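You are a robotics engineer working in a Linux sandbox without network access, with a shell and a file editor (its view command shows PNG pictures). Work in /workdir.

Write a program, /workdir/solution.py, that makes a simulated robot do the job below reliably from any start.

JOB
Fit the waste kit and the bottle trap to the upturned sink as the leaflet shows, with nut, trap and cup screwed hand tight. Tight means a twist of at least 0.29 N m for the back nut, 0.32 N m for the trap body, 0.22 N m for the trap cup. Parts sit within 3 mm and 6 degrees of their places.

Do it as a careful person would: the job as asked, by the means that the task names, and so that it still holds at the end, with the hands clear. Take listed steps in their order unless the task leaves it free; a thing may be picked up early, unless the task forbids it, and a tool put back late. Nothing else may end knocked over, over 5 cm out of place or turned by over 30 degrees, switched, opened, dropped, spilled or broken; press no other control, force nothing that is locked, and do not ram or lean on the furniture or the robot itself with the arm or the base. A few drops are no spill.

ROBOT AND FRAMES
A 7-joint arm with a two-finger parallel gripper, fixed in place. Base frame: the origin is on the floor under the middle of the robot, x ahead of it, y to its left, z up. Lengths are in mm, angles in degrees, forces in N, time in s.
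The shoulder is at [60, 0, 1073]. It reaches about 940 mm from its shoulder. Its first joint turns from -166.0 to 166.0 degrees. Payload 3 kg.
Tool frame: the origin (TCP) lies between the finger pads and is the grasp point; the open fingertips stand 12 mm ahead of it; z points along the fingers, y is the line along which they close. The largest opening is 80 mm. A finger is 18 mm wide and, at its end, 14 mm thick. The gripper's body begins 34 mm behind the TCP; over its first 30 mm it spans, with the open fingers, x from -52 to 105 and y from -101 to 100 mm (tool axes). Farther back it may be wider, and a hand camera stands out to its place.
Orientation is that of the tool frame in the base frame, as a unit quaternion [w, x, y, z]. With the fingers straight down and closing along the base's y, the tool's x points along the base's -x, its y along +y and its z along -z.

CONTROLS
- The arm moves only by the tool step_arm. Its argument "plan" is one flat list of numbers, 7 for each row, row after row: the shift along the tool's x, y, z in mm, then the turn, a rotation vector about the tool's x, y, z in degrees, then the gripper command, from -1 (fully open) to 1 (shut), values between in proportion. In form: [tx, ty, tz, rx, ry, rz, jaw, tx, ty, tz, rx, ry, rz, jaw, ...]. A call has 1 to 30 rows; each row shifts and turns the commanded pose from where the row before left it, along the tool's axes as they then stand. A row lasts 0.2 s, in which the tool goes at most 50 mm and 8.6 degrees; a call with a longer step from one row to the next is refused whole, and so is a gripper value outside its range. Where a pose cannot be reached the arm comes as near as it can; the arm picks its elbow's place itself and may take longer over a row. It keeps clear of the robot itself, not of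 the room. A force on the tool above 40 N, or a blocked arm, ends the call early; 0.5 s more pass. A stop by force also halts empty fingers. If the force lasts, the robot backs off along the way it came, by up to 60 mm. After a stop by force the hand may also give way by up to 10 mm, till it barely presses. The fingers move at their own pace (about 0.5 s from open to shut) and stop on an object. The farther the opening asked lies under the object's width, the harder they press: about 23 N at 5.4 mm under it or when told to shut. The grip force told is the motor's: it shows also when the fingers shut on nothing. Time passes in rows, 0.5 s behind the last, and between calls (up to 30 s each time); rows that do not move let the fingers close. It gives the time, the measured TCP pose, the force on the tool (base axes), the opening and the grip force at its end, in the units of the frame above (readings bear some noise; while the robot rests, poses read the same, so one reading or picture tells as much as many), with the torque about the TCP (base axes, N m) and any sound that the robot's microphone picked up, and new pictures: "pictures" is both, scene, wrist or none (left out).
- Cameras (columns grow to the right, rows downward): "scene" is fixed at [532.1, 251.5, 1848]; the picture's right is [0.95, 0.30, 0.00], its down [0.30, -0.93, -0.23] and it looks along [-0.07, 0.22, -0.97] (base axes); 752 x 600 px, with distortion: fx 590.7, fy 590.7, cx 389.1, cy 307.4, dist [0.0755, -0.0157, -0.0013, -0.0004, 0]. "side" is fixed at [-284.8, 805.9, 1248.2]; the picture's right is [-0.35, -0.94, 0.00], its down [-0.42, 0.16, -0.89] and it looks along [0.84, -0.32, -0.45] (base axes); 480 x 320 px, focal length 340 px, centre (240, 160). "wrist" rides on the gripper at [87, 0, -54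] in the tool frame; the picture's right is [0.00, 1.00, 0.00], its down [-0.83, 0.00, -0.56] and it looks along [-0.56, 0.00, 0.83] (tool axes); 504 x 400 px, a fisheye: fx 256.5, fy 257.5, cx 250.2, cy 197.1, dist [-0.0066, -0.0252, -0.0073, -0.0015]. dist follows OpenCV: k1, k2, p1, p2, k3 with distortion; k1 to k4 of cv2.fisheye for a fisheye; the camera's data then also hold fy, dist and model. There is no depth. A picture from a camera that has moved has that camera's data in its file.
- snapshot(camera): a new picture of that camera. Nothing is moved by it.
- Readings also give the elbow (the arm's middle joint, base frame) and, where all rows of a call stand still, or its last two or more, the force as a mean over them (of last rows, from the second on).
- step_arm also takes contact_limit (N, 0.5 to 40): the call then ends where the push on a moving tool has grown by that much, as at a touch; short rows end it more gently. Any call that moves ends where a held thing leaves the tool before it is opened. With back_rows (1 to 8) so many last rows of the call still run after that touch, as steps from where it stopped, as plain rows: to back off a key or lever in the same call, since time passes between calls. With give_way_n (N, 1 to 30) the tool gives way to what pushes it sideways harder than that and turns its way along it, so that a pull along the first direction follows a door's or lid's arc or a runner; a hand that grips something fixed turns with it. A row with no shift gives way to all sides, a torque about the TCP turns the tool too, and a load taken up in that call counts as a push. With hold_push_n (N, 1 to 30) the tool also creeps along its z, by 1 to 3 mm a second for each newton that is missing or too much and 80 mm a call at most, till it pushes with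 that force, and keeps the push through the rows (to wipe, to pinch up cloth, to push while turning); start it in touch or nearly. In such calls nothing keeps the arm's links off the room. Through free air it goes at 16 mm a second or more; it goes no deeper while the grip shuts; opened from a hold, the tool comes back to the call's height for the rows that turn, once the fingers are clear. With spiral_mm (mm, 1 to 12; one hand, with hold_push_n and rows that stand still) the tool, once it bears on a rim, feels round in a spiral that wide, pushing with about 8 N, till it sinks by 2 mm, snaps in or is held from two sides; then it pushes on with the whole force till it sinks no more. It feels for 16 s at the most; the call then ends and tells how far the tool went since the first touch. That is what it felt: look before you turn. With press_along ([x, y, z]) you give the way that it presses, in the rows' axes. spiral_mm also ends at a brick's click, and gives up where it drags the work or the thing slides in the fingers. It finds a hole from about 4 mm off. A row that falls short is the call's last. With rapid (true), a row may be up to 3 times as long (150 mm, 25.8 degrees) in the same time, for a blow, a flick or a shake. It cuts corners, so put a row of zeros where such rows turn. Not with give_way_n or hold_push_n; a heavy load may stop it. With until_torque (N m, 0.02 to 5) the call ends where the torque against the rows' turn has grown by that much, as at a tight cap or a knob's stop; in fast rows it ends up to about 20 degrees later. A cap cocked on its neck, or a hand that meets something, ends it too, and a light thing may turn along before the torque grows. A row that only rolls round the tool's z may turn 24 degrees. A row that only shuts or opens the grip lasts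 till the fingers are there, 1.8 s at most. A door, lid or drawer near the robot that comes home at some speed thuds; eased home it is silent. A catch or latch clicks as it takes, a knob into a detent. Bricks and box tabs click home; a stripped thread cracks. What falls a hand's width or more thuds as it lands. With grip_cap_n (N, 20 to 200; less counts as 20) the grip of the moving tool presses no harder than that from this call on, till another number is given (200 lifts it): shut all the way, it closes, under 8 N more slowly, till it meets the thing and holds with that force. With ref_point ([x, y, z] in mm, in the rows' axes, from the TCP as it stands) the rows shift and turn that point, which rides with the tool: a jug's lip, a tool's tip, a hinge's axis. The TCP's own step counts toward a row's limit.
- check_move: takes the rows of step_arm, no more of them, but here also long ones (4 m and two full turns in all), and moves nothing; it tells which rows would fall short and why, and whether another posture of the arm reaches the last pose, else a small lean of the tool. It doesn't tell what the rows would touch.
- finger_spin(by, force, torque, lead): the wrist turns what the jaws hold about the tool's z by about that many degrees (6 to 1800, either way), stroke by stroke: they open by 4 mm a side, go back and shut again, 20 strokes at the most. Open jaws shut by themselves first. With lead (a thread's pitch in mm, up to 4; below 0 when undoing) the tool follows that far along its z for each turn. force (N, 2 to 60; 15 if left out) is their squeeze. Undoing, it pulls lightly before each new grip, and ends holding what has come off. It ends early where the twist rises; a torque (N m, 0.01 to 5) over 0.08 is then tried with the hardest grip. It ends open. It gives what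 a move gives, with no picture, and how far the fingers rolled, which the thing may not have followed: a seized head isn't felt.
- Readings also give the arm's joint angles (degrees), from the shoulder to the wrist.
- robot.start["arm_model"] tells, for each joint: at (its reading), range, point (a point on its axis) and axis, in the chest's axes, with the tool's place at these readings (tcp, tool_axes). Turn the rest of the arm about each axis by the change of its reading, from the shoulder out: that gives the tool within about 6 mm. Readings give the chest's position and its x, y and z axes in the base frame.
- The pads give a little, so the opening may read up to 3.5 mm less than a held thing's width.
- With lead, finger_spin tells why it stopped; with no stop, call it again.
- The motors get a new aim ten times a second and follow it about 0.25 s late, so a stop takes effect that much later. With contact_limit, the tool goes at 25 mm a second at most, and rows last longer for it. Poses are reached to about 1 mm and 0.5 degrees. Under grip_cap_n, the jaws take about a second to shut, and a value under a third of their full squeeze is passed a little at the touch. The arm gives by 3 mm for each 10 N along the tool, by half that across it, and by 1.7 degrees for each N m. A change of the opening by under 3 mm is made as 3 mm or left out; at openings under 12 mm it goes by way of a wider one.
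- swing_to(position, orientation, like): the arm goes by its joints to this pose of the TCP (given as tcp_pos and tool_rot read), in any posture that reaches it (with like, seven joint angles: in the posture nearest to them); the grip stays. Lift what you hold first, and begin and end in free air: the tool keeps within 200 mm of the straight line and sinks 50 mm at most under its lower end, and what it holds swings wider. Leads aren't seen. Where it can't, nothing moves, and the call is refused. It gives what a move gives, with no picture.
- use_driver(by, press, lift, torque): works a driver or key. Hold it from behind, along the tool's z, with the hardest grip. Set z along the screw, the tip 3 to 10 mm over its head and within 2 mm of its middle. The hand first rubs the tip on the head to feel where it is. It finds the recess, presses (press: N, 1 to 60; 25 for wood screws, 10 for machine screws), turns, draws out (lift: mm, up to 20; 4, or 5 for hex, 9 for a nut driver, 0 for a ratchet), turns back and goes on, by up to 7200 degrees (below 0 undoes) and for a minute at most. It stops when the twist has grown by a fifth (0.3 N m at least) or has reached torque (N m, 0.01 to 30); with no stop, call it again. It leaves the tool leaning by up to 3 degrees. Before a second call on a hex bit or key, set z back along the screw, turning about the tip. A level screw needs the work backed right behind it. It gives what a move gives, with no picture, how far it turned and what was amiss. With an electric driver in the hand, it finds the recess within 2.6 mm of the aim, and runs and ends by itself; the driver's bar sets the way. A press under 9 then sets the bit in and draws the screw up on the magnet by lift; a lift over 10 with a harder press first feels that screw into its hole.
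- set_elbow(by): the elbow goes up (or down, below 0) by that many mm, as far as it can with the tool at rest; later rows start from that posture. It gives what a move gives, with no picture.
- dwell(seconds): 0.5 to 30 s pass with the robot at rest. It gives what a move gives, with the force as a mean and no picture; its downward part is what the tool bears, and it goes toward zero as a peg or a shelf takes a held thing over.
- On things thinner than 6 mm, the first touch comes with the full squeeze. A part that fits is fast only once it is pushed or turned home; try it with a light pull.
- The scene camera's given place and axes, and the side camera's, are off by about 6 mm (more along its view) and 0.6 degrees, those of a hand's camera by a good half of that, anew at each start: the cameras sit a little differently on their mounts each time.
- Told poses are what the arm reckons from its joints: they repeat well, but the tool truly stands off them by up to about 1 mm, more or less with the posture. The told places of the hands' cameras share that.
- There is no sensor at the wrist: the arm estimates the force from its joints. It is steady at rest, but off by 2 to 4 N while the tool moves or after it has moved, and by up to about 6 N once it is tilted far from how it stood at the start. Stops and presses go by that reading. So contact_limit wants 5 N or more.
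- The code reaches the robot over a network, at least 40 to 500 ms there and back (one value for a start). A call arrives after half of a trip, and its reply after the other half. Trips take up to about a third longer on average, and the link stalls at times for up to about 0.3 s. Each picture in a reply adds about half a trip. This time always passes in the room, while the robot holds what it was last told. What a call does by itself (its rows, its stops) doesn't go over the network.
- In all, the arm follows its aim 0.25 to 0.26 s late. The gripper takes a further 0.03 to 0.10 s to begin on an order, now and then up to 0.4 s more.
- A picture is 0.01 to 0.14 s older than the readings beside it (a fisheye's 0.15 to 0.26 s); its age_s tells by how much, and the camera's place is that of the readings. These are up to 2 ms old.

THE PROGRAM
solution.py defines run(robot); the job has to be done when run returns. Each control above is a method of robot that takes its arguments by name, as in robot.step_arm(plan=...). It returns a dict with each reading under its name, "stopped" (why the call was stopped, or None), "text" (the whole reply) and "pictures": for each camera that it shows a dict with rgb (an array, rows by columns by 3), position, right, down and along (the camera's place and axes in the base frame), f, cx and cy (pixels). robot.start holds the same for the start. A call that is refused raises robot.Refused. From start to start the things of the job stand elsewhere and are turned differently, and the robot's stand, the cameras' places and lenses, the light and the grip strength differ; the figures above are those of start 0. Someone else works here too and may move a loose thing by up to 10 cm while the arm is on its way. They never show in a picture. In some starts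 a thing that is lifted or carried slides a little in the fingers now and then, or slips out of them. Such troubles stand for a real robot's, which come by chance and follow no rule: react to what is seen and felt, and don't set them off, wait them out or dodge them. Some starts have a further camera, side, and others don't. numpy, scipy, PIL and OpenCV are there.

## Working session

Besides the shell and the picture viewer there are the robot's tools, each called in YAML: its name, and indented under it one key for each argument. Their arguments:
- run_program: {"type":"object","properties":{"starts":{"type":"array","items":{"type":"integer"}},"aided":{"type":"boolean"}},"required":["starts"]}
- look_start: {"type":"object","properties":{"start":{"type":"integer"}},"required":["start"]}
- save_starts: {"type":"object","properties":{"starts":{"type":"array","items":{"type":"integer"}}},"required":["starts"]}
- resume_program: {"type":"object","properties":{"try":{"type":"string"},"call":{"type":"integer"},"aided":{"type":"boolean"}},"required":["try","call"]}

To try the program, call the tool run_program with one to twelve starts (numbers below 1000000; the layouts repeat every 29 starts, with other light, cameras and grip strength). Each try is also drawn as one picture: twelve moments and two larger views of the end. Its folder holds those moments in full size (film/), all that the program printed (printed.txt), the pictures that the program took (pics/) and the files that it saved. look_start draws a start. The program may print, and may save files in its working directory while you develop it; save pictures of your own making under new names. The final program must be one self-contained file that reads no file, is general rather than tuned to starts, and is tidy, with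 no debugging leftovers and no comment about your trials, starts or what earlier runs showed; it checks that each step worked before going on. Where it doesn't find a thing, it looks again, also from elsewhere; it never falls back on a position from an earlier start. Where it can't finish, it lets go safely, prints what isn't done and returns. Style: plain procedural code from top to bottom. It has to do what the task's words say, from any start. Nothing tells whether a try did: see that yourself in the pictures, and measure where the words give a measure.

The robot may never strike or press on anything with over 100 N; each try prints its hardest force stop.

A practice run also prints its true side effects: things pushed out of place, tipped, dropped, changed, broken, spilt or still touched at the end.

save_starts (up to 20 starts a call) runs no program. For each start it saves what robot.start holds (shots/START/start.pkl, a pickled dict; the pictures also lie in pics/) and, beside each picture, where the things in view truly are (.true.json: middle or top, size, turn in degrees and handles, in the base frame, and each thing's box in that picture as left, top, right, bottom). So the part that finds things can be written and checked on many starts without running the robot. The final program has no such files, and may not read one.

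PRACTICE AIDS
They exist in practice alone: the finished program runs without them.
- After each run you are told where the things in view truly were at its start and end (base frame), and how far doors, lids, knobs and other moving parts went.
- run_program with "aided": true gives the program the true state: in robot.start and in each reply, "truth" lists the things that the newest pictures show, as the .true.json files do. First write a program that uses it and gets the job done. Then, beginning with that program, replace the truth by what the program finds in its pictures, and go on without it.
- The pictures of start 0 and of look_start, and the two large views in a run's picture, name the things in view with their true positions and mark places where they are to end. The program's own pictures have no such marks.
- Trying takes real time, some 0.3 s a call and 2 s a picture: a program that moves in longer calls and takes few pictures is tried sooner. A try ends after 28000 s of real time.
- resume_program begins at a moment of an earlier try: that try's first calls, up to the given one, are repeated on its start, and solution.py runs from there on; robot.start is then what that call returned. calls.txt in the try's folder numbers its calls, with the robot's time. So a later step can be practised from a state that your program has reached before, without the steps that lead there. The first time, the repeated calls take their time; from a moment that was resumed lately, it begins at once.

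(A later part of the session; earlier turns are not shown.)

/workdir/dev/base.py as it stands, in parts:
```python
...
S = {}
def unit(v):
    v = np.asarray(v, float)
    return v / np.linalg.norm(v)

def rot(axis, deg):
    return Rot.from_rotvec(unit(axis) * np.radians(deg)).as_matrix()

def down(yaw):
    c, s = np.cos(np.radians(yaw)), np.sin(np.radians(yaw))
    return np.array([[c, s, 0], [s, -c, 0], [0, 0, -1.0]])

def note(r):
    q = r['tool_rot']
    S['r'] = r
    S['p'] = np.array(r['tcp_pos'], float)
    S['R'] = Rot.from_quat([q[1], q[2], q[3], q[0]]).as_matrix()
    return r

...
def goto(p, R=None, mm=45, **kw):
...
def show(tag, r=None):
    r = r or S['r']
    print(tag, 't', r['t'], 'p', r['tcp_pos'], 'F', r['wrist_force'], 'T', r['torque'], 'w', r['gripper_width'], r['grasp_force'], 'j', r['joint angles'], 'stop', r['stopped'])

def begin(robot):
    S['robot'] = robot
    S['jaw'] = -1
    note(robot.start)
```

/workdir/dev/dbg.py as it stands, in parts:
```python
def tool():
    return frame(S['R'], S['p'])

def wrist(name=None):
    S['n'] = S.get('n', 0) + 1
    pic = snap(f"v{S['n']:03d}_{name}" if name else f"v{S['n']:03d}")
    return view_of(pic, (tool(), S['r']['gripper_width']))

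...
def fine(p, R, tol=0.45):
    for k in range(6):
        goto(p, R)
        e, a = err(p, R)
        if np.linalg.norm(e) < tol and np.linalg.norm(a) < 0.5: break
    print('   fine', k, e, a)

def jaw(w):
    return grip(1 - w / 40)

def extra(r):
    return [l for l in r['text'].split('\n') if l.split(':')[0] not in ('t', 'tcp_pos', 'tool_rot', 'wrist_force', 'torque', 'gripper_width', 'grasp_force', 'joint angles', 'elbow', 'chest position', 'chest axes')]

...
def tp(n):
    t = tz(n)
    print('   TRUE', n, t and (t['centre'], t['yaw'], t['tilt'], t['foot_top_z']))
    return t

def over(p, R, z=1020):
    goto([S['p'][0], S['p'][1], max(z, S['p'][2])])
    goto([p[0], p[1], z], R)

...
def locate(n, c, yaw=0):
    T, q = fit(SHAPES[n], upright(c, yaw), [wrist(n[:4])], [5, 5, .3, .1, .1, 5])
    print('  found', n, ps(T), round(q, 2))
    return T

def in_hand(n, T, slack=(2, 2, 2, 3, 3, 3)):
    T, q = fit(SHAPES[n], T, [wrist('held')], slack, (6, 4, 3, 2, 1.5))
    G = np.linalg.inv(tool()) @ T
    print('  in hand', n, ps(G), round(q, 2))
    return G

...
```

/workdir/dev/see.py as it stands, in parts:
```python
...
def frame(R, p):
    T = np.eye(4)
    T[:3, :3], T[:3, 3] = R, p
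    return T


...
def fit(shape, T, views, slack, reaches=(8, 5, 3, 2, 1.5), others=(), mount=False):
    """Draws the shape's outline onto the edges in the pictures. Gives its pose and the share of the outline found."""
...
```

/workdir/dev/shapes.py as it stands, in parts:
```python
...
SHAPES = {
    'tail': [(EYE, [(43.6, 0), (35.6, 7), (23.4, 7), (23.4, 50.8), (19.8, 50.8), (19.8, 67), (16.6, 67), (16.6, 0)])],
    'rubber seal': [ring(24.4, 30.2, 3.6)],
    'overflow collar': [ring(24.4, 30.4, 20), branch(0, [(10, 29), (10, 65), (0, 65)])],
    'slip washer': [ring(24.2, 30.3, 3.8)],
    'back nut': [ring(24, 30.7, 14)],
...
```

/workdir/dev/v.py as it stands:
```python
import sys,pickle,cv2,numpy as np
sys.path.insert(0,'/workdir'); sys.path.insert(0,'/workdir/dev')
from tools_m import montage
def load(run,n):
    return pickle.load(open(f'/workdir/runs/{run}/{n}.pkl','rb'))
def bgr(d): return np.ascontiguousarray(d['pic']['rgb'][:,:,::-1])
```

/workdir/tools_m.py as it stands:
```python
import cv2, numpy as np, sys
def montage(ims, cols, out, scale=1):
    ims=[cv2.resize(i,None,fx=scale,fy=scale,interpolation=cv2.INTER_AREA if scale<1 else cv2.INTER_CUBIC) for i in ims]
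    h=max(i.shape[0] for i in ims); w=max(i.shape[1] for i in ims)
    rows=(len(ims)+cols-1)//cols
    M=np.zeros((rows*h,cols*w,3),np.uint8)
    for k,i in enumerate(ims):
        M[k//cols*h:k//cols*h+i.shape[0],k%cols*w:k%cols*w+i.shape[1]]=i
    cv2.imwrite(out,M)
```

run_program:
  starts: [9]
  aided: true

```text
start 9: the program ran to its end; ended at 87 s after 84 calls; force stops 1, the hardest at 52 N; side effects: none; picture: runs/011_start9/film.png
truly, at the start (base frame, mm): rubber seal middle [255.0, 693.0, 762.0], turned -45.0 degrees; overflow collar middle [165.0, 651.0, 762.0], turned -17.0 degrees; slip washer middle [325.0, 764.0, 762.0], turned -45.0 degrees; dip tube middle [701.0, 347.0, 789.0], turned 4.0 degrees; cup seal middle [615.0, 332.0, 762.0], turned -45.0 degrees; back nut middle [128.0, 779.0, 759.0], turned 157.0 degrees; trap body middle [664.0, 247.0, 780.0], turned 25.0 degrees; trap cup middle [746.0, 187.0, 773.0], turned -126.0 degrees
truly, at the end (base frame, mm): rubber seal middle [495.0, 580.0, 861.0], turned -45.0 degrees; overflow collar middle [507.0, 569.0, 873.0], turned -45.0 degrees; slip washer middle [325.0, 764.0, 762.0], turned -45.0 degrees; dip tube middle [701.0, 347.0, 789.0], turned 4.0 degrees; cup seal middle [615.0, 332.0, 762.0], turned -45.0 degrees; back nut middle [128.0, 779.0, 759.0], turned 157.0 degrees; trap body middle [664.0, 247.0, 780.0], turned 25.0 degrees; trap cup middle [746.0, 187.0, 773.0], turned -126.0 degrees; upturned sink middle [497.0, 579.0, 835.0], turned -45.0 degrees; sink kit board middle [474.0, 559.0, 750.0], turned -45.0 degrees; sink leaflet middle [683.0, 856.0, 873.0], turned -35.0 degrees
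5.0, 0, [859.0, 863.0])
   TRUE rubber seal ([496.0, 579.0, 861.0], -45.0, 0, [859.0, 863.0])
  found overflow collar [148.44 655.73 761.89] z [ 0. -0.  1.] yaw -16.3 0.66
   fine 0 [0.36 0.17 0.11] [-0.15 -0.21 -0.14]
gripped t 58.6 p [148.4, 656.0, 768.1] F [0.0, 2.4, -2.6] T [-0.29, -0.01, -0.12] w 60.4 22.2 j [84.9, 45.2, -2.7, 98.9, 2.9, 36.1, 97.7] stop None
  in hand overflow collar [-0.98 -0.48  6.54] z [-0.01   0.012 -1.   ] yaw 179.5 0.62
   TRUE overflow collar ([166.0, 650.0, 791.0], -17.0, 0, [781.0, 801.0])
  in hand overflow collar [-2.13 -0.72  7.74] z [ 0.014 -0.013 -1.   ] yaw 179.4 0.73
   TRUE overflow collar ([507.0, 568.0, 984.0], -45.0, 1, [973.0, 994.0])
   fine 5 [-0.6   0.02 -0.56] [ 0.09  0.09 -0.13]
above t 72.2 p [493.9, 582.4, 939.2] F [-0.1, 2.1, 0.3] T [-0.32, -0.01, 0.08] w 60.4 22.8 j [63.1, 40.4, -13.4, 79.6, 10.9, 61.8, 93.2] stop None
in1 t 74.7 p [494.8, 582.0, 922.7] F [0.7, 1.3, 0.6] T [-0.17, 0.02, 0.17] w 60.4 21.9 j [62.9, 41.6, -13.2, 80.1, 11.2, 60.0, 93.0] stop None
   fine 1 [-0.3  -0.28  0.04] [ 0.16 -0.06  0.28]
   TRUE overflow collar ([507.0, 569.0, 916.0], -45.0, 1, [904.0, 927.0])
in 905 t 78.3 p [495.0, 582.1, 914.1] F [0.9, 0.4, 2.5] T [-0.27, 0.0, 0.12] w 60.4 21.9 j [62.8, 42.6, -13.1, 79.6, 11.1, 60.0, 93.2] stop None
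in 895 t 79.8 p [494.7, 581.7, 901.1] F [1.9, -1.8, 1.5] T [-0.23, 0.18, 0.21] w 60.4 21.7 j [62.5, 43.2, -12.7, 80.6, 11.5, 58.0, 92.4] stop None
in 885 t 81.1 p [495.5, 581.6, 892.5] F [1.9, -4.9, 0.9] T [-0.28, 0.18, 0.18] w 60.4 22.2 j [62.5, 44.0, -12.6, 80.6, 11.6, 57.3, 92.5] stop None
in 880 t 82.1 p [494.6, 582.0, 889.4] F [3.0, -3.7, 1.0] T [-0.31, 0.0, 0.16] w 60.4 22.2 j [62.5, 44.2, -12.5, 80.7, 11.6, 56.9, 92.6] stop None
in 875 t 83.7 p [494.4, 582.2, 886.0] F [-1.8, -0.1, 0.7] T [-0.26, -0.18, 0.1] w 60.4 22.2 j [62.6, 44.3, -12.5, 81.0, 11.5, 56.3, 92.8] stop stopped in row 3: the force on the tool changed by as much as was asked; the commanded pose now lies on the row's line, as far along as the tool got
["joints allow a turn about the tool's z of: [30.0, -330.0]", 'stops so far: 1, the hardest at 52 N', "stopped in row 3: the force on the tool changed by as much as was asked; the commanded pose now lies on the row's line, as far along as the tool got"]
   TRUE overflow collar ([507.0, 569.0, 881.0], -45.0, 3, [868.0, 894.0])
   TRUE overflow collar ([507.0, 569.0, 873.0], -45.0, 0, [863.0, 883.0])
   TRUE rubber seal ([495.0, 580.0, 861.0], -45.0, 0, [859.0, 863.0])
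```

```bash
cd /workdir; head -c 2500 runs/011_start9/printed.txt; cat > dev/mv.py <<'E'
import sys,glob; sys.path.insert(0,'/workdir/dev')
from v import *
run=sys.argv[1]; a=int(sys.argv[2]); b=int(sys.argv[3]); sc=float(sys.argv[4]) if len(sys.argv)>4 else 1
fs=sorted(glob.glob(f'/workdir/runs/{run}/v*.pkl'))[a:b]
ims=[]
for f in fs:
    im=bgr(pickle.load(open(f,'rb'))); cv2.putText(im,f.split('/')[-1][:-4],(5,20),0,0.6,(0,255,255),2); ims.append(im)
montage(ims,int(sys.argv[5]) if len(sys.argv)>5 else 4,'/workdir/tmp/m.png',sc)
E
python3 dev/mv.py 011_start9 4 20
```

```text
tail [495.33 580.35 852.  ] z [ 0. -0.  1.] yaw -0.0 0.8003314001657 [-0.86  1.54  1.75  0.05  0.3   0.2 ]
[('rubber seal', [255.0, 693.0, 762.0]), ('overflow collar', [165.0, 651.0, 762.0]), ('slip washer', [325.0, 764.0, 762.0]), ('dip tube', [701.0, 347.0, 789.0]), ('cup seal', [615.0, 332.0, 762.0]), ('back nut', [128.0, 779.0, 759.0]), ('trap body', [664.0, 247.0, 780.0]), ('trap cup', [746.0, 187.0, 773.0]), ('upturned sink', [497.0, 577.0, 835.0]), ('sink kit board', [474.0, 559.0, 750.0]), ('sink leaflet', [683.0, 856.0, 873.0])]
  found rubber seal [254.6  692.79 761.87] z [ 0. -0.  1.] yaw -0.0 0.69
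   fine 5 [-0.11  1.1   3.13] [ 0.26  0.02 -0.03]
gripped t 32.4 p [271.7, 711.1, 773.0] F [0.9, 1.6, 1.9] T [-0.14, 0.09, -0.1] w 6.6 22.0 j [80.1, 58.4, -9.4, 73.0, 10.8, 49.7, 113.0] stop stopped in row 1: the force on the tool passed its limit at 52 N (the readings are from after the stop); the commanded pose is now the measured one
  in hand rubber seal [ -1.16 -26.76  11.79] z [-0.005 -0.015 -1.   ] yaw 135.0 0.78
   TRUE rubber seal ([253.0, 691.0, 791.0], -46.0, 0, [789.0, 793.0])
  in hand rubber seal [ -1.11 -27.39  12.15] z [-0.002 -0.013 -1.   ] yaw 135.0 0.8
   TRUE rubber seal ([476.0, 562.0, 968.0], -46.0, 1, [966.0, 971.0])
   fine 0 [ 0.39  0.2  -0.1 ] [-0.09 -0.21  0.08]
  in hand rubber seal [ -0.84 -27.23  11.95] z [-0.001 -0.013 -1.   ] yaw 135.0 0.78
   TRUE rubber seal ([495.0, 581.0, 921.0], -46.0, 1, [919.0, 923.0])
above t 41.3 p [514.3, 600.7, 932.4] F [-0.4, -0.9, -1.5] T [0.15, -0.12, -0.01] w 6.6 22.3 j [62.9, 46.6, -14.8, 70.4, 11.7, 64.4, 92.4] stop None
   TRUE rubber seal ([496.0, 579.0, 861.0], -45.0, 0, [859.0, 863.0])
   TRUE rubber seal ([496.0, 579.0, 861.0], -45.0, 0, [859.0, 863.0])
  found overflow collar [148.44 655.73 761.89] z [ 0. -0.  1.] yaw -16.3 0.66
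   fine 0 [0.36 0.17 0.11] [-0.15 -0.21 -0.14]
gripped t 58.6 p [148.4, 656.0, 768.1] F [0.0, 2.4, -2.6] T [-0.29, -0.01, -0.12] w 60.4 22.2 j [84.9, 45.2, -2.7, 98.9, 2.9, 36.1, 97.7] stop None
  in hand overflow collar [-0.98 -0.48  6.54] z [-0.01   0.012 -1.   ] yaw 179.5 0.62
   TRUE overflow collar ([166.0, 650.0, 791.0], -17.0, 0, [781.0, 801.0])
  in hand overflow collar [-2.13 -0.72  7.74] z [ 0.014 -0.013 -1.   ] yaw 179.4 0.73
   TRUE overflow collar ([507.0, 568.0, 984.0], -45.0, 1, [973.0, 994.0])
   fine 5 [-0.6   0.02 -0.56] [ 0.09  0.09 -0.13]
above t 72.2 p [493.9, 582.4, 939.2] F [-0.1, 2.1, 0.3] T [-0.32, -0.01, 0.08] w 60.4 22.8 j [63.1,
```

View /workdir/tmp/m.png

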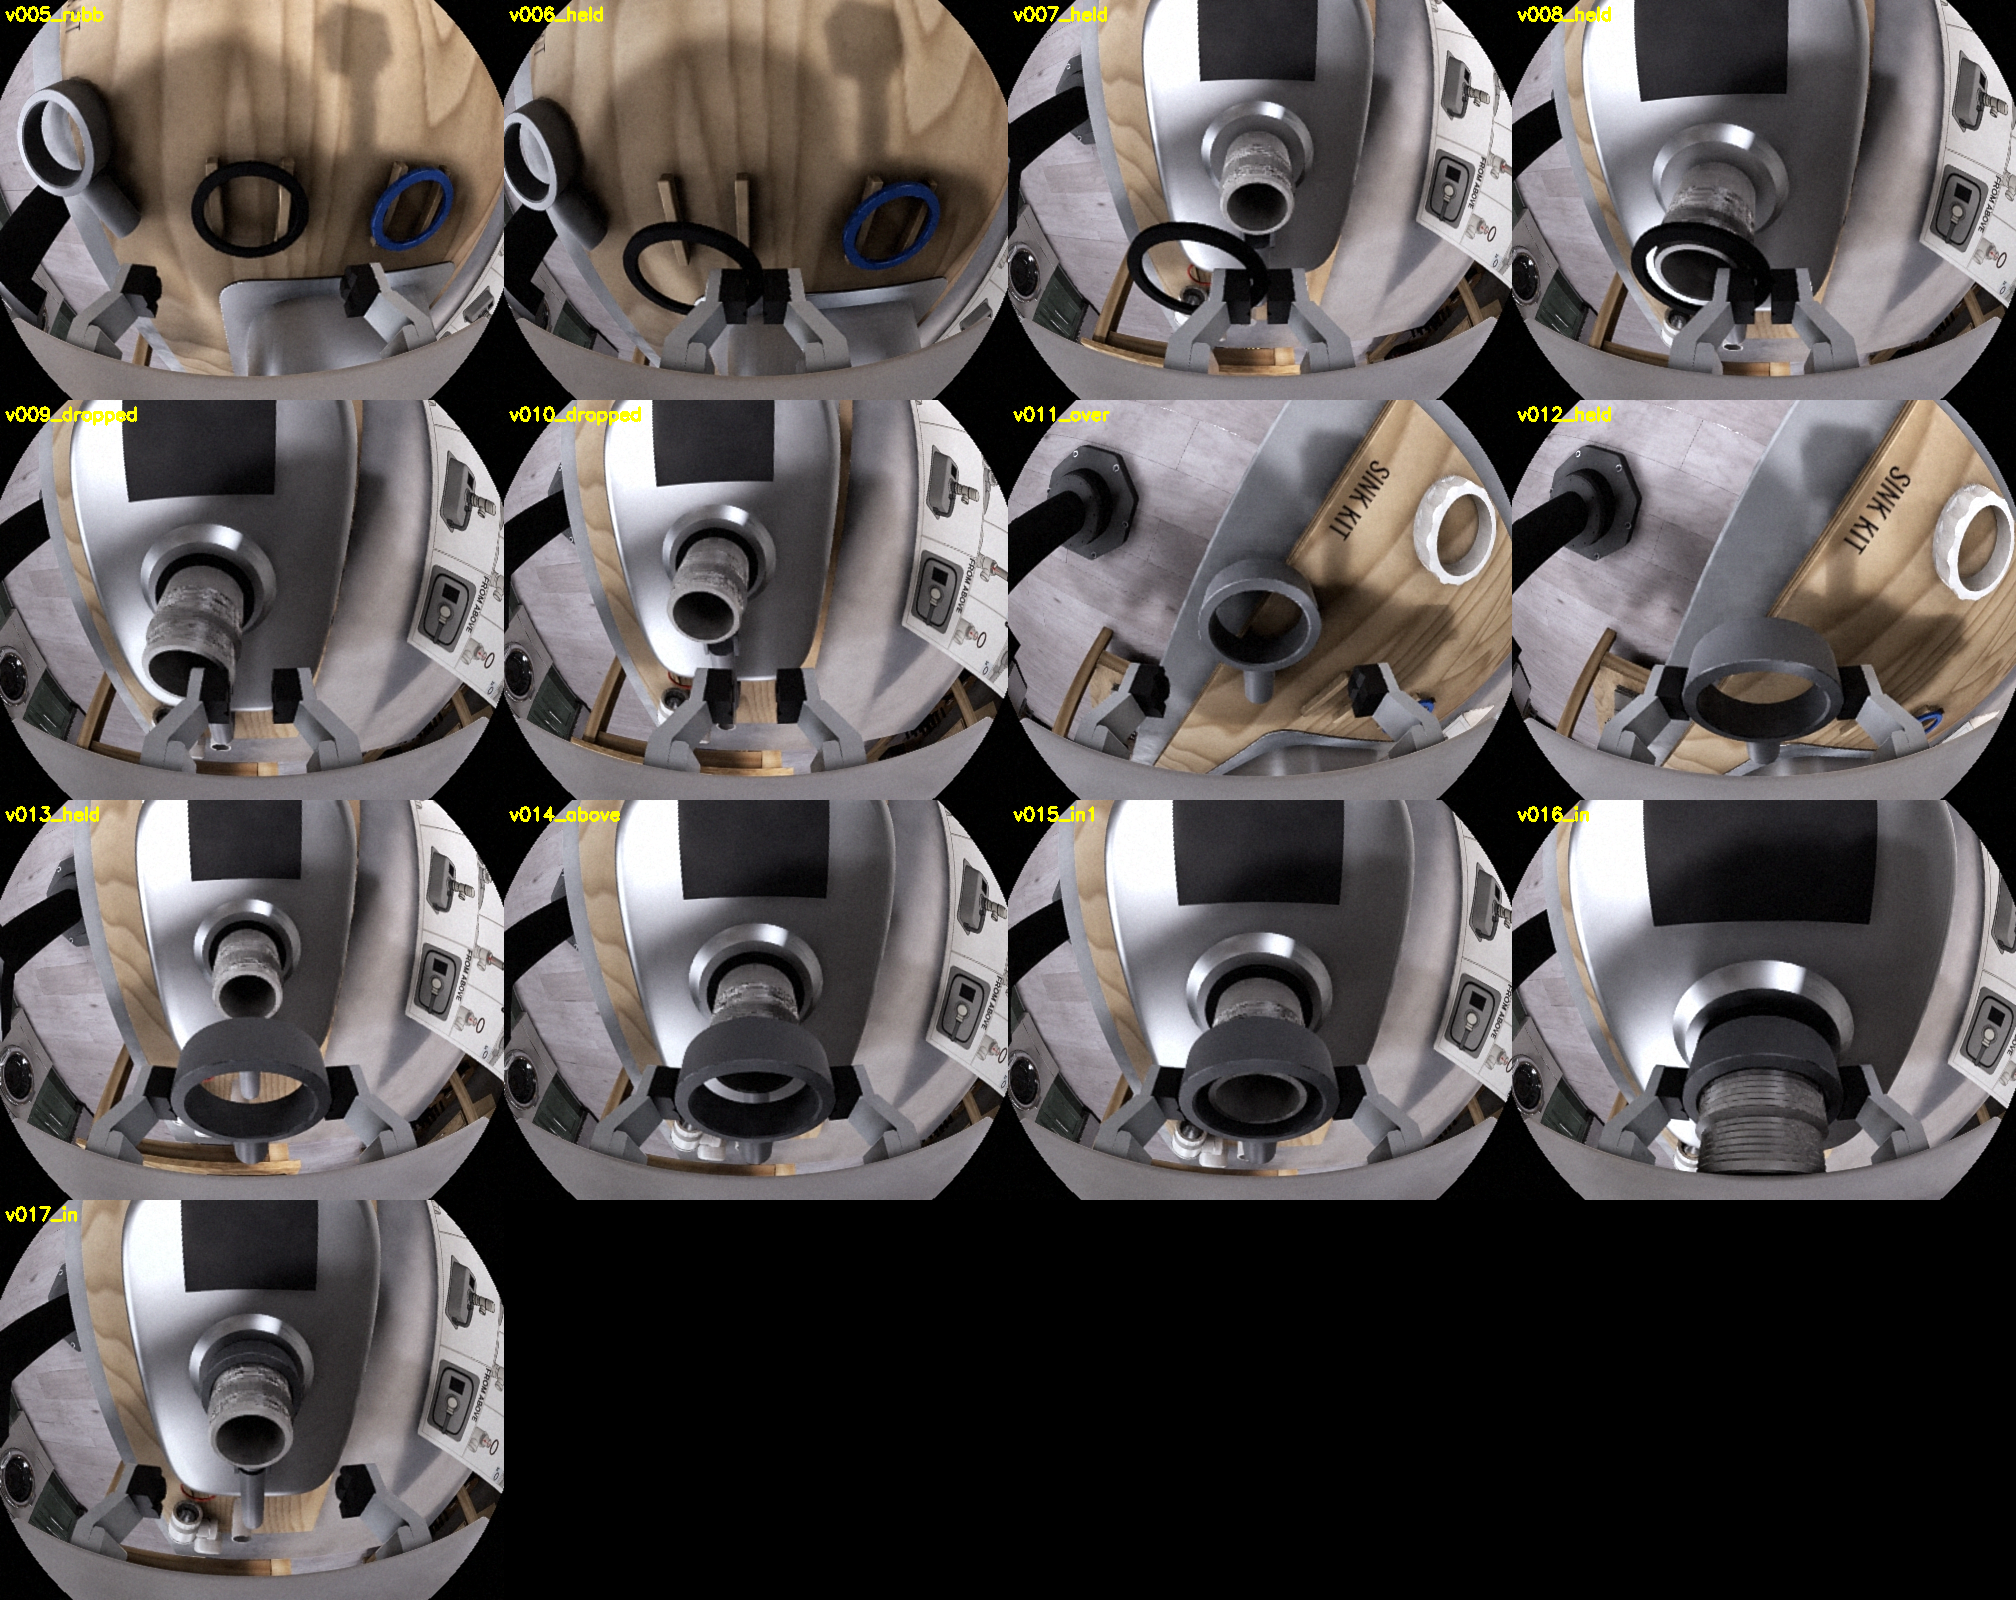

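```bash
cd /workdir; tail -3 runs/011_start9/calls.txt; cat > dev/e8.py <<'E'

def run(robot):
    np.set_printoptions(suppress=True, linewidth=200)
    begin(robot); S['mount'] = np.array([-0.86, 1.54, 1.75, 0.05, 0.3, 0.2]); c = np.array([495.33, 580.35, 852.])
    note(robot.dwell(seconds=0.5))
    U, V = unit([1, -1, 0]), unit([1, 1, 0])
    n = 'slip washer'; p = np.array([325., 764, 762]); R = down(135); jaw(76)
    over(p, R); goto(p + [0, 0, 50], R); T0 = locate(n, p); p = T0[:3, 3]
    g = p + [0, 0, 6]
    goto(g, R, mm=10); fine(g, R); jaw(66); jaw(0); show('gripped')
    G = np.linalg.inv(tool()) @ T0
    goto(S['p'] + [0, 0, 30], mm=10); G = in_hand(n, tool() @ G); tp(n)
    over(c, R, 980); G = in_hand(n, tool() @ G); tp(n)
    g = np.array([c[0], c[1], 925]) - R @ G[:3, 3]
    goto(g, R); fine(g, R)
    for z in (912, 890, 886):
        g = np.array([c[0], c[1], z]) - R @ G[:3, 3]
        r = goto(g, R, mm=3, contact_limit=8); show(f'in {z}')
    tp(n); jaw(75); goto(S['p'] + [0, 0, 70]); wrist('in'); tp(n)
    n = 'back nut'; p = np.array([128., 779, 759]); R = down(265); jaw(80)
    over(p, R); goto(p + [0, 0, 50], R); T0 = locate(n, p); p = T0[:3, 3]
    g = p + [0, 0, 7]
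    goto(g, R, mm=10); fine(g, R); jaw(66); jaw(0); show('gripped')
    G = np.linalg.inv(tool()) @ T0
    goto(S['p'] + [0, 0, 30], mm=10); G = in_hand(n, tool() @ G); tp(n)
    R = down(225)
    over(c, R, 980); G = in_hand(n, tool() @ G); tp(n)
    g = np.array([c[0], c[1], 930]) - R @ G[:3, 3]
    goto(g, R); fine(g, R)
    for z in (918, 900):
        g = np.array([c[0], c[1], z]) - R @ G[:3, 3]
        r = goto(g, R, mm=2, contact_limit=8); show(f'in {z}'); print(extra(r))
    tp(n); wrist('on')
    for k in range(6):
        r = note(robot.finger_spin(by=360, force=15, torque=0.4, lead=2)); show('spin'); print(extra(r)); tp(n); wrist('spun')
        if r['stopped']: break
    S['jaw'] = -1
    goto(S['p'] + [0, 0, 70]); wrist('in'); tp(n)
E
cat dev/base.py dev/shapes.py dev/see.py dev/dbg.py dev/e8.py > solution.py
```

```text
82 86.4 s snapshot
83 86.7 s snapshot
84 87.0 s snapshot
```

resume_program:
  try: "runs/011_start9"
  call: 84
  aided: true

```text
start 9: the program ran to its end; ended at 265 s after 72 calls; force stops 1, the hardest at 52 N; side effects: none; picture: runs/012_start9/film.png
truly, at the start (base frame, mm): rubber seal middle [255.0, 693.0, 762.0], turned -45.0 degrees; overflow collar middle [165.0, 651.0, 762.0], turned -17.0 degrees; slip washer middle [325.0, 764.0, 762.0], turned -45.0 degrees; dip tube middle [701.0, 347.0, 789.0], turned 4.0 degrees; cup seal middle [615.0, 332.0, 762.0], turned -45.0 degrees; back nut middle [128.0, 779.0, 759.0], turned 157.0 degrees; trap body middle [664.0, 247.0, 780.0], turned 25.0 degrees; trap cup middle [746.0, 187.0, 773.0], turned -126.0 degrees
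truly, at the end (base frame, mm): rubber seal middle [496.0, 580.0, 861.0], turned -45.0 degrees; overflow collar middle [508.0, 569.0, 873.0], turned -45.0 degrees; slip washer middle [325.0, 764.0, 762.0], turned -45.0 degrees; dip tube middle [701.0, 347.0, 789.0], turned 4.0 degrees; cup seal middle [615.0, 332.0, 762.0], turned -45.0 degrees; back nut middle [495.0, 581.0, 894.0], turned 121.0 degrees; trap body middle [664.0, 247.0, 780.0], turned 25.0 degrees; trap cup middle [746.0, 186.0, 773.0], turned -126.0 degrees; upturned sink middle [497.0, 579.0, 835.0], turned -45.0 degrees; sink kit board middle [474.0, 559.0, 750.0], turned -45.0 degrees; sink leaflet middle [683.0, 856.0, 873.0], turned -35.0 degrees
 -0.009 -1.   ] yaw -95.3 0.67
   TRUE back nut ([497.0, 582.0, 974.0], 118.0, 0, [967.0, 982.0])
   fine 0 [-0.2   0.35 -0.19] [-0.03  0.36 -0.23]
in 918 t 144.4 p [494.6, 580.8, 925.0] F [0.0, -0.1, 0.6] T [-0.06, 0.12, 0.07] w 60.9 21.7 j [44.3, 40.7, 11.7, 81.1, -8.9, 59.0, 12.7] stop None
["joints allow a turn about the tool's z of: [120.0, -240.0]", 'stops so far: 1, the hardest at 52 N']
in 900 t 147.0 p [494.1, 580.8, 910.5] F [-2.3, 0.8, 0.5] T [-0.14, -0.18, 0.05] w 60.9 21.3 j [44.4, 41.7, 11.5, 81.7, -9.1, 57.5, 12.9] stop stopped in row 9: the force on the tool changed by as much as was asked; the commanded pose now lies on the row's line, as far along as the tool got
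["joints allow a turn about the tool's z of: [120.0, -240.0]", 'stops so far: 1, the hardest at 52 N', "stopped in row 9: the force on the tool changed by as much as was asked; the commanded pose now lies on the row's line, as far along as the tool got"]
   TRUE back nut ([494.0, 581.0, 903.0], 120.0, 0, [896.0, 910.0])
spin t 174.4 p [494.7, 581.6, 909.0] F [-0.8, 1.9, -1.2] T [-0.22, -0.1, 0.05] w 76.8 0.1 j [44.0, 42.1, 12.3, 81.4, -10.4, 57.6, 13.9] stop None
['mean force: [-0.83, 1.8, -1.33]', 'stops so far: 1, the hardest at 52 N', 'fingers rolled: 360.0', 'strokes: 4']
   TRUE back nut ([495.0, 581.0, 901.0], 121.0, 0, [894.0, 908.0])
spin t 201.1 p [495.6, 581.3, 907.0] F [1.3, 2.2, -0.5] T [-0.39, 0.05, 0.09] w 76.5 0.1 j [43.5, 42.6, 12.8, 80.9, -10.8, 58.0, 13.8] stop None
['mean force: [0.49, 2.42, -0.98]', 'stops so far: 1, the hardest at 52 N', 'fingers rolled: 360.0', 'strokes: 4']
   TRUE back nut ([495.0, 582.0, 899.0], 122.0, 0, [892.0, 906.0])
spin t 228.7 p [494.8, 581.0, 904.8] F [1.0, 0.8, -1.0] T [-0.11, 0.04, 0.05] w 76.3 0.0 j [43.7, 42.7, 12.8, 81.0, -11.3, 58.0, 14.7] stop None
['mean force: [1.1, 0.67, -1.14]', 'stops so far: 1, the hardest at 52 N', 'fingers rolled: 360.0', 'strokes: 4']
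   TRUE back nut ([495.0, 581.0, 896.0], 122.0, 0, [889.0, 903.0])
spin t 263.4 p [495.5, 581.1, 903.0] F [0.0, 2.6, -0.7] T [-0.31, 0.08, 0.08] w 76.3 0.1 j [36.6, 45.0, 22.6, 79.7, -19.0, 60.1, -38.0] stop the twist at the wrist rose to the torque asked for
['mean force: [-0.25, 2.65, -0.67]', 'stops so far: 1, the hardest at 52 N', 'fingers rolled: 323.0', 'strokes: 5', 'stopped: the twist at the wrist rose to the torque asked for']
   TRUE back nut ([495.0, 581.0, 894.0], 121.0, 0, [887.0, 901.0])
   TRUE back nut ([495.0, 581.0, 894.0], 121.0, 0, [887.0, 901.0])
```

```bash
cd /workdir; head -c 2200 runs/012_start9/printed.txt; python3 dev/mv.py 012_start9 0 12
```

```text
  found slip washer [325.51 763.9  762.  ] z [ 0. -0.  1.] yaw -0.0 0.8
   fine 5 [-1.21 -5.6  13.  ] [ 0.12 -0.3   0.23]
gripped t 103.2 p [324.0, 758.1, 780.4] F [-0.2, 1.2, 0.1] T [-0.14, -0.04, 0.02] w 0.0 17.3 j [71.9, 82.8, -4.0, 25.7, 3.9, 71.3, 115.5] stop None
  in hand slip washer [ 3.28  6.1  18.51] z [ 0.001  0.002 -1.   ] yaw 134.7 0.16
   TRUE slip washer ([325.0, 764.0, 762.0], -45.0, 0, [760.0, 764.0])
  in hand slip washer [ 3.58  6.62 18.53] z [ 0.006  0.009 -1.   ] yaw 134.7 0.21
   TRUE slip washer ([325.0, 764.0, 762.0], -45.0, 0, [760.0, 764.0])
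   fine 3 [0.32 0.07 0.27] [-0.04 -0.11 -0.18]
in 912 t 115.1 p [492.9, 572.3, 932.2] F [-1.8, 1.0, 4.5] T [-0.24, -0.06, 0.07] w 0.0 17.5 j [53.9, 38.0, -1.4, 83.8, 1.4, 58.1, 96.8] stop None
in 890 t 116.4 p [492.8, 572.3, 932.3] F [-0.8, 0.6, 0.3] T [-0.21, 0.12, 0.06] w 0.0 17.3 j [53.9, 38.0, -1.4, 83.7, 1.4, 58.3, 96.8] stop stopped in row 3: the force on the tool changed by as much as was asked; the commanded pose now lies on the row's line, as far along as the tool got
in 886 t 117.7 p [492.8, 572.2, 932.3] F [-0.9, 0.1, 0.1] T [-0.17, 0.1, 0.03] w 0.0 17.8 j [53.9, 38.0, -1.4, 83.7, 1.4, 58.3, 96.8] stop stopped in row 3: the force on the tool changed by as much as was asked; the commanded pose now lies on the row's line, as far along as the tool got
   TRUE slip washer ([325.0, 764.0, 762.0], -45.0, 0, [760.0, 764.0])
   TRUE slip washer ([325.0, 764.0, 762.0], -45.0, 0, [760.0, 764.0])
  found back nut [128.38 778.88 759.06] z [ 0. -0.  1.] yaw 0.0 0.74
   fine 0 [ 0.12  0.02 -0.06] [0.08 0.08 0.22]
gripped t 134.1 p [128.6, 778.9, 766.1] F [-0.4, 1.9, 0.6] T [-0.21, -0.03, 0.14] w 61.2 21.9 j [74.9, 70.9, 18.9, 52.5, -20.8, 59.2, 7.6] stop None
  in hand back nut [-0.08 -0.42  7.11] z [ 0.011 -0.005 -1.   ] yaw -95.3 0.71
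   TRUE back nut ([128.0, 779.0, 789.0], 157.0, 0, [782.0, 796.0])
  in hand back nut [-0.59 -1.3   7.49] z [ 0.008 -0.009 -1.   ] yaw -95.3 0.67
   TRUE back nut ([497.0, 582.0, 974.0], 118.0, 0, [967.0, 982.0])
   fine 0 [-0.2   0.35 -0.19] [-0.03  0.36 -0.23]
in 918 t 144.4 p [494.6, 580.8, 925.0] F [0.0, -0.1, 0.6] T [-0.06, 0.12, 0.07] w 60.9 21.7 j [44.3, 40.7, 11
```

View /workdir/tmp/m.png

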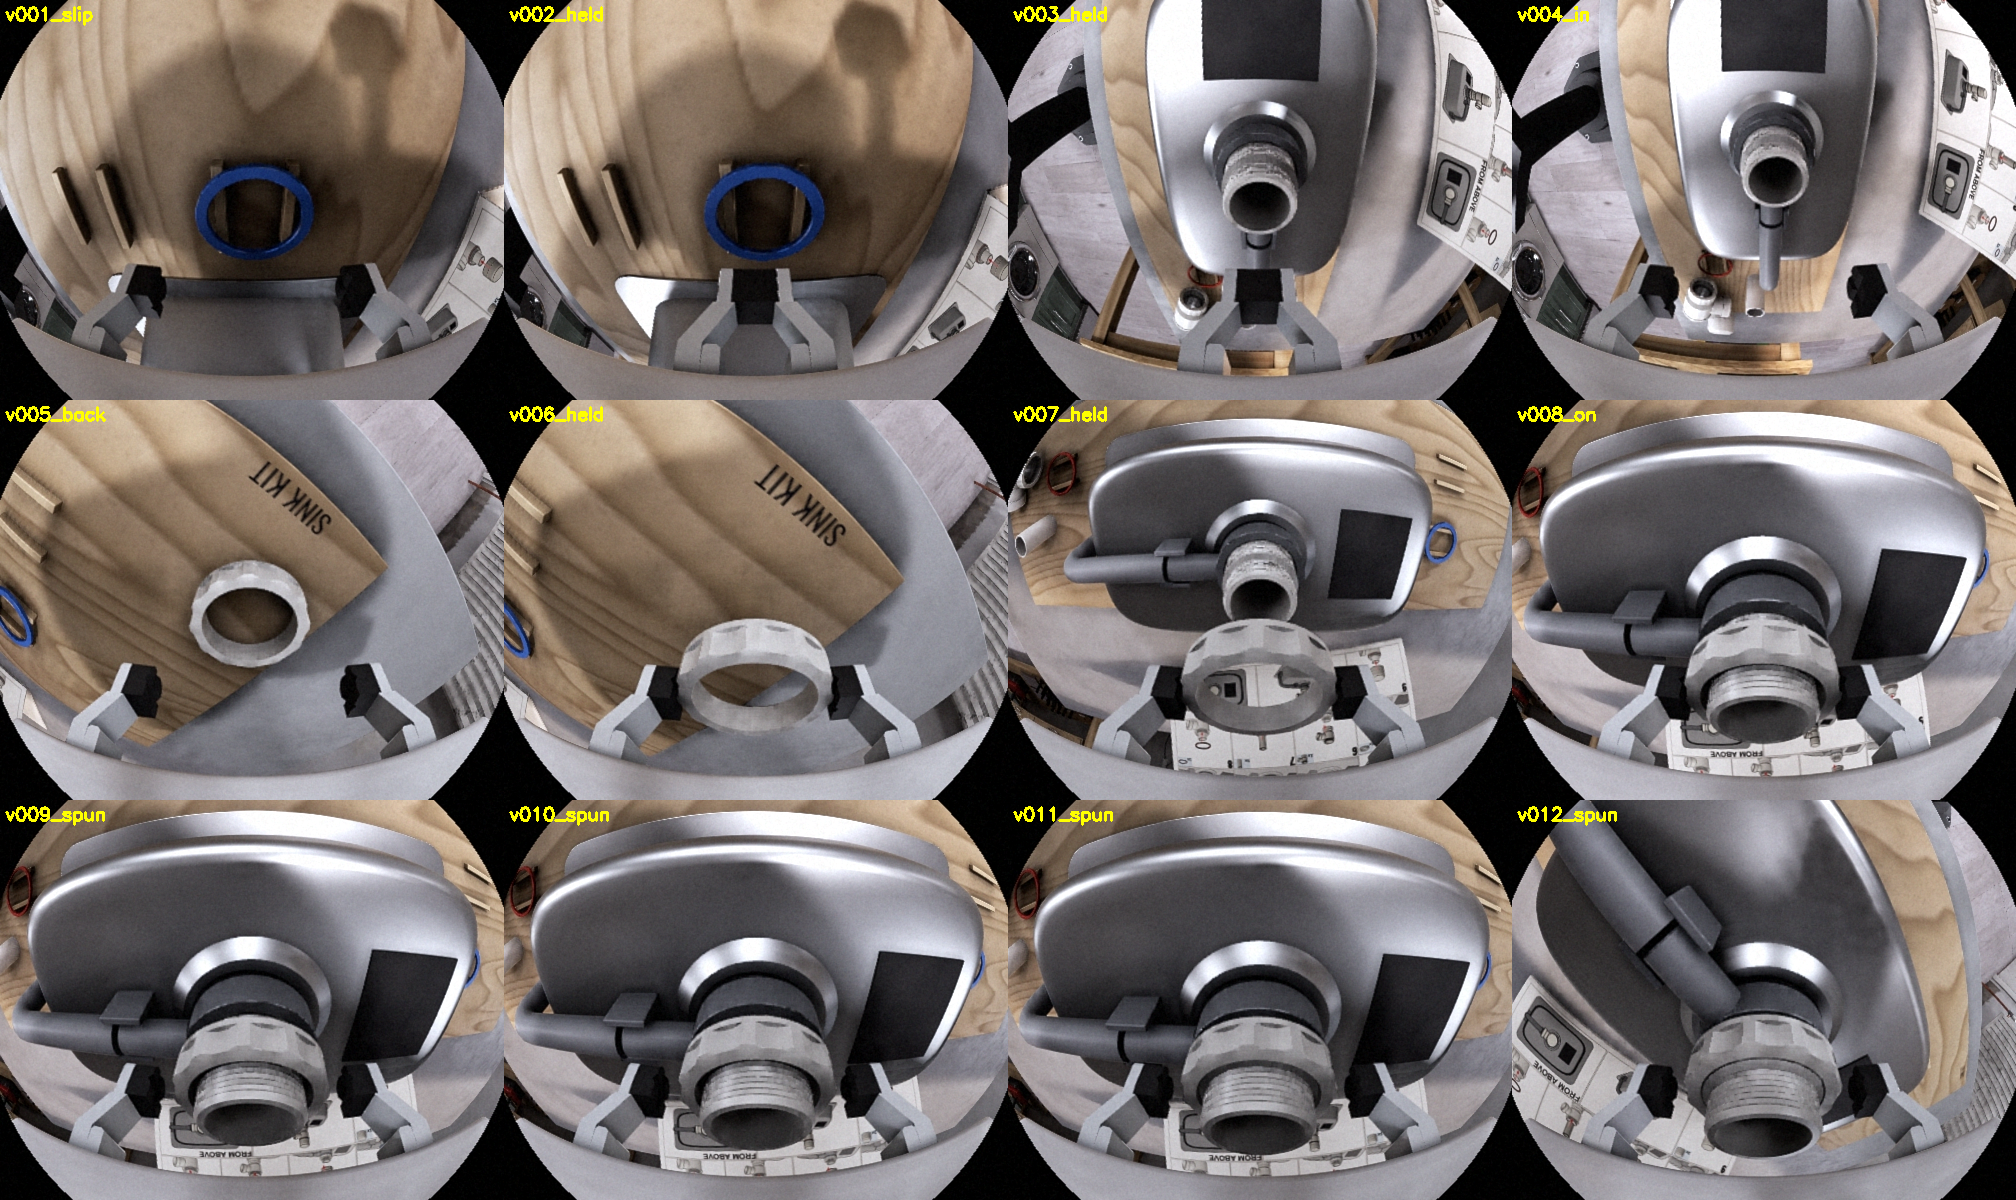

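```bash
cd /workdir; tail -2 runs/012_start9/calls.txt
cat > dev/e9.py <<'E'

def lying(c, yaw, side):
    return frame(rot([0, 0, 1], yaw) @ rot([0, 1, 0], 7) @ rot([1, 0, 0], side * 86.5), c)

def run(robot):
    np.set_printoptions(suppress=True, linewidth=200)
    begin(robot); S['mount'] = np.array([-0.86, 1.54, 1.75, 0.05, 0.3, 0.2]); c = np.array([495.33, 580.35, 852.])
    note(robot.dwell(seconds=0.5))
    n = 'trap body'; p = np.array([664., 247, 780]); R = down(200); jaw(80)
    over(p, R); V = []
    for yaw in (160, 240):
        goto(p + [0, 0, 90], down(yaw)); V.append(wrist('body'))
    best = []
    for side in (1, -1):
        T = lying(p, 25, side); T[:3, 3] -= 15.3 * T[:3, 0]
        T, q = fit(SHAPES[n], T, V, [5, 5, 5, 5, 5, 5], (12, 10, 8, 6, 4, 3, 2, 1.5)); print(side, q, T.round(3).tolist())
    goto(p + [0, 0, 200], down(200))
E
cat dev/base.py dev/shapes.py dev/see.py dev/dbg.py dev/e9.py > solution.py
```

```text
155 265.1 s snapshot
156 265.3 s snapshot
```

resume_program:
  try: "runs/012_start9"
  call: 156
  aided: true

```text
start 9: the program ran to its end; ended at 276 s after 9 calls; force stops 0; side effects: none; picture: runs/013_start9/film.png
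truly, at the start (base frame, mm): rubber seal middle [255.0, 693.0, 762.0], turned -45.0 degrees; overflow collar middle [165.0, 651.0, 762.0], turned -17.0 degrees; slip washer middle [325.0, 764.0, 762.0], turned -45.0 degrees; dip tube middle [701.0, 347.0, 789.0], turned 4.0 degrees; cup seal middle [615.0, 332.0, 762.0], turned -45.0 degrees; back nut middle [128.0, 779.0, 759.0], turned 157.0 degrees; trap body middle [664.0, 247.0, 780.0], turned 25.0 degrees; trap cup middle [746.0, 187.0, 773.0], turned -126.0 degrees
truly, at the end (base frame, mm): rubber seal middle [493.0, 579.0, 861.0], turned -45.0 degrees; overflow collar middle [506.0, 568.0, 873.0], turned -45.0 degrees; slip washer middle [493.0, 580.0, 885.0], turned -36.0 degrees; dip tube middle [701.0, 347.0, 789.0], turned 4.0 degrees; cup seal middle [615.0, 332.0, 762.0], turned -45.0 degrees; back nut middle [493.0, 580.0, 894.0], turned 117.0 degrees; trap body middle [664.0, 247.0, 780.0], turned 25.0 degrees; trap cup middle [746.0, 186.0, 773.0], turned -126.0 degrees; upturned sink middle [495.0, 578.0, 835.0], turned -45.0 degrees; sink kit board middle [474.0, 559.0, 750.0], turned -45.0 degrees
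1 0.7997737556561086 [[0.897, 0.09, 0.433, 651.108], [0.423, 0.105, -0.9, 240.357], [-0.126, 0.99, 0.057, 781.48], [0.0, 0.0, 0.0, 1.0]]
-1 0.341545352743561 [[0.895, -0.026, -0.445, 651.301], [0.441, -0.081, 0.894, 240.561], [-0.059, -0.996, -0.061, 780.969], [0.0, 0.0, 0.0, 1.0]]
```

```bash
cd /workdir; python3 - <<'E'
import pickle,numpy as np
s=pickle.load(open('shots/0/start.pkl','rb'))
print(s.keys()); 
for k,v in s['arm_model'].items(): print(k,v)
print(s['text'][:1500])
E
cat > tmp/a.py <<'E'
import cv2,numpy as np,glob,sys
sys.path.insert(0,'/workdir')
from tools_m import montage
fs=sorted(glob.glob('runs/012_start9/film/*.png'))
print(fs)
ims=[cv2.imread(f) for f in fs[2:8]]
print(ims[0].shape)
montage(ims,3,'tmp/m.png',1)
E
python3 tmp/a.py
```

```text
dict_keys(['stopped', 'text', 't', 'tcp_pos', 'tool_rot', 'wrist_force', 'torque', 'gripper_width', 'grasp_force', 'joint angles', 'elbow', 'chest position', 'chest axes', 'pictures', 'arm_model'])
at [86.51, -0.5, 2.18, 118.91, 0.06, 61.52, 88.64]
range [[-164.0, 164.0], [-99.0, 99.0], [-164.0, 164.0], [6.0, 174.0], [-164.0, 164.0], [-33.0, 179.0], [-209.0, 119.0]]
point [[60.0, 0.0, 0.0], [60.0, 0.0, 0.0], [59.8, -2.8, 316.0], [61.7, 79.7, 316.7], [70.4, 456.6, 206.6], [70.4, 456.6, 206.6], [72.4, 544.7, 99.7]]
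axis [[0.0, 0.0, 1.0], [-0.9981, 0.0609, 0.0], [-0.0005, -0.0087, 1.0], [-0.9997, 0.023, -0.0003], [0.0204, 0.8794, -0.4757], [-0.9997, 0.0235, 0.0006], [-0.0006, 0.0013, -1.0]]
slides [False, False, False, False, False, False, False]
tcp [72.4, 544.9, -0.3]
tool_axes [[-1.0, -0.0002, 0.0006], [-0.0002, 1.0, 0.0013], [-0.0006, 0.0013, -1.0]]
t: 0.0
tcp_pos: [72.5, 544.9, 1072.6]
tool_rot: [0.0, 0.0, 1.0, 0.001]
wrist_force: [0.0, 0.0, 0.0]
torque: [0.0, 0.0, 0.0]
gripper_width: 79.9
grasp_force: 0.0
joint angles: [86.5, -0.5, 2.2, 118.9, 0.1, 61.5, 88.6]
elbow: [62.1, 80.1, 1390.0]
chest position: [0.1, -0.0, 1072.9]
chest axes: [[1.0, 0.0, 0.0], [0.0, 1.0, 0.0], [0.0, 0.0, 1.0]]
['runs/012_start9/film/00_0s.png', 'runs/012_start9/film/01_20s.png', 'runs/012_start9/film/02_30s.png', 'runs/012_start9/film/03_48s.png', 'runs/012_start9/film/04_65s.png', 'runs/012_start9/film/05_76s.png', 'runs/012_start9/film/06_92s.png', 'runs/012_start9/film/07_103s.png', 'runs/012_start9/film/08_122s.png', 'runs/012_start9/film/09_144s.png', 'runs/012_start9/film/10_201s.png', 'runs/012_start9/film/11_265s.png']
(400, 640, 3)
```

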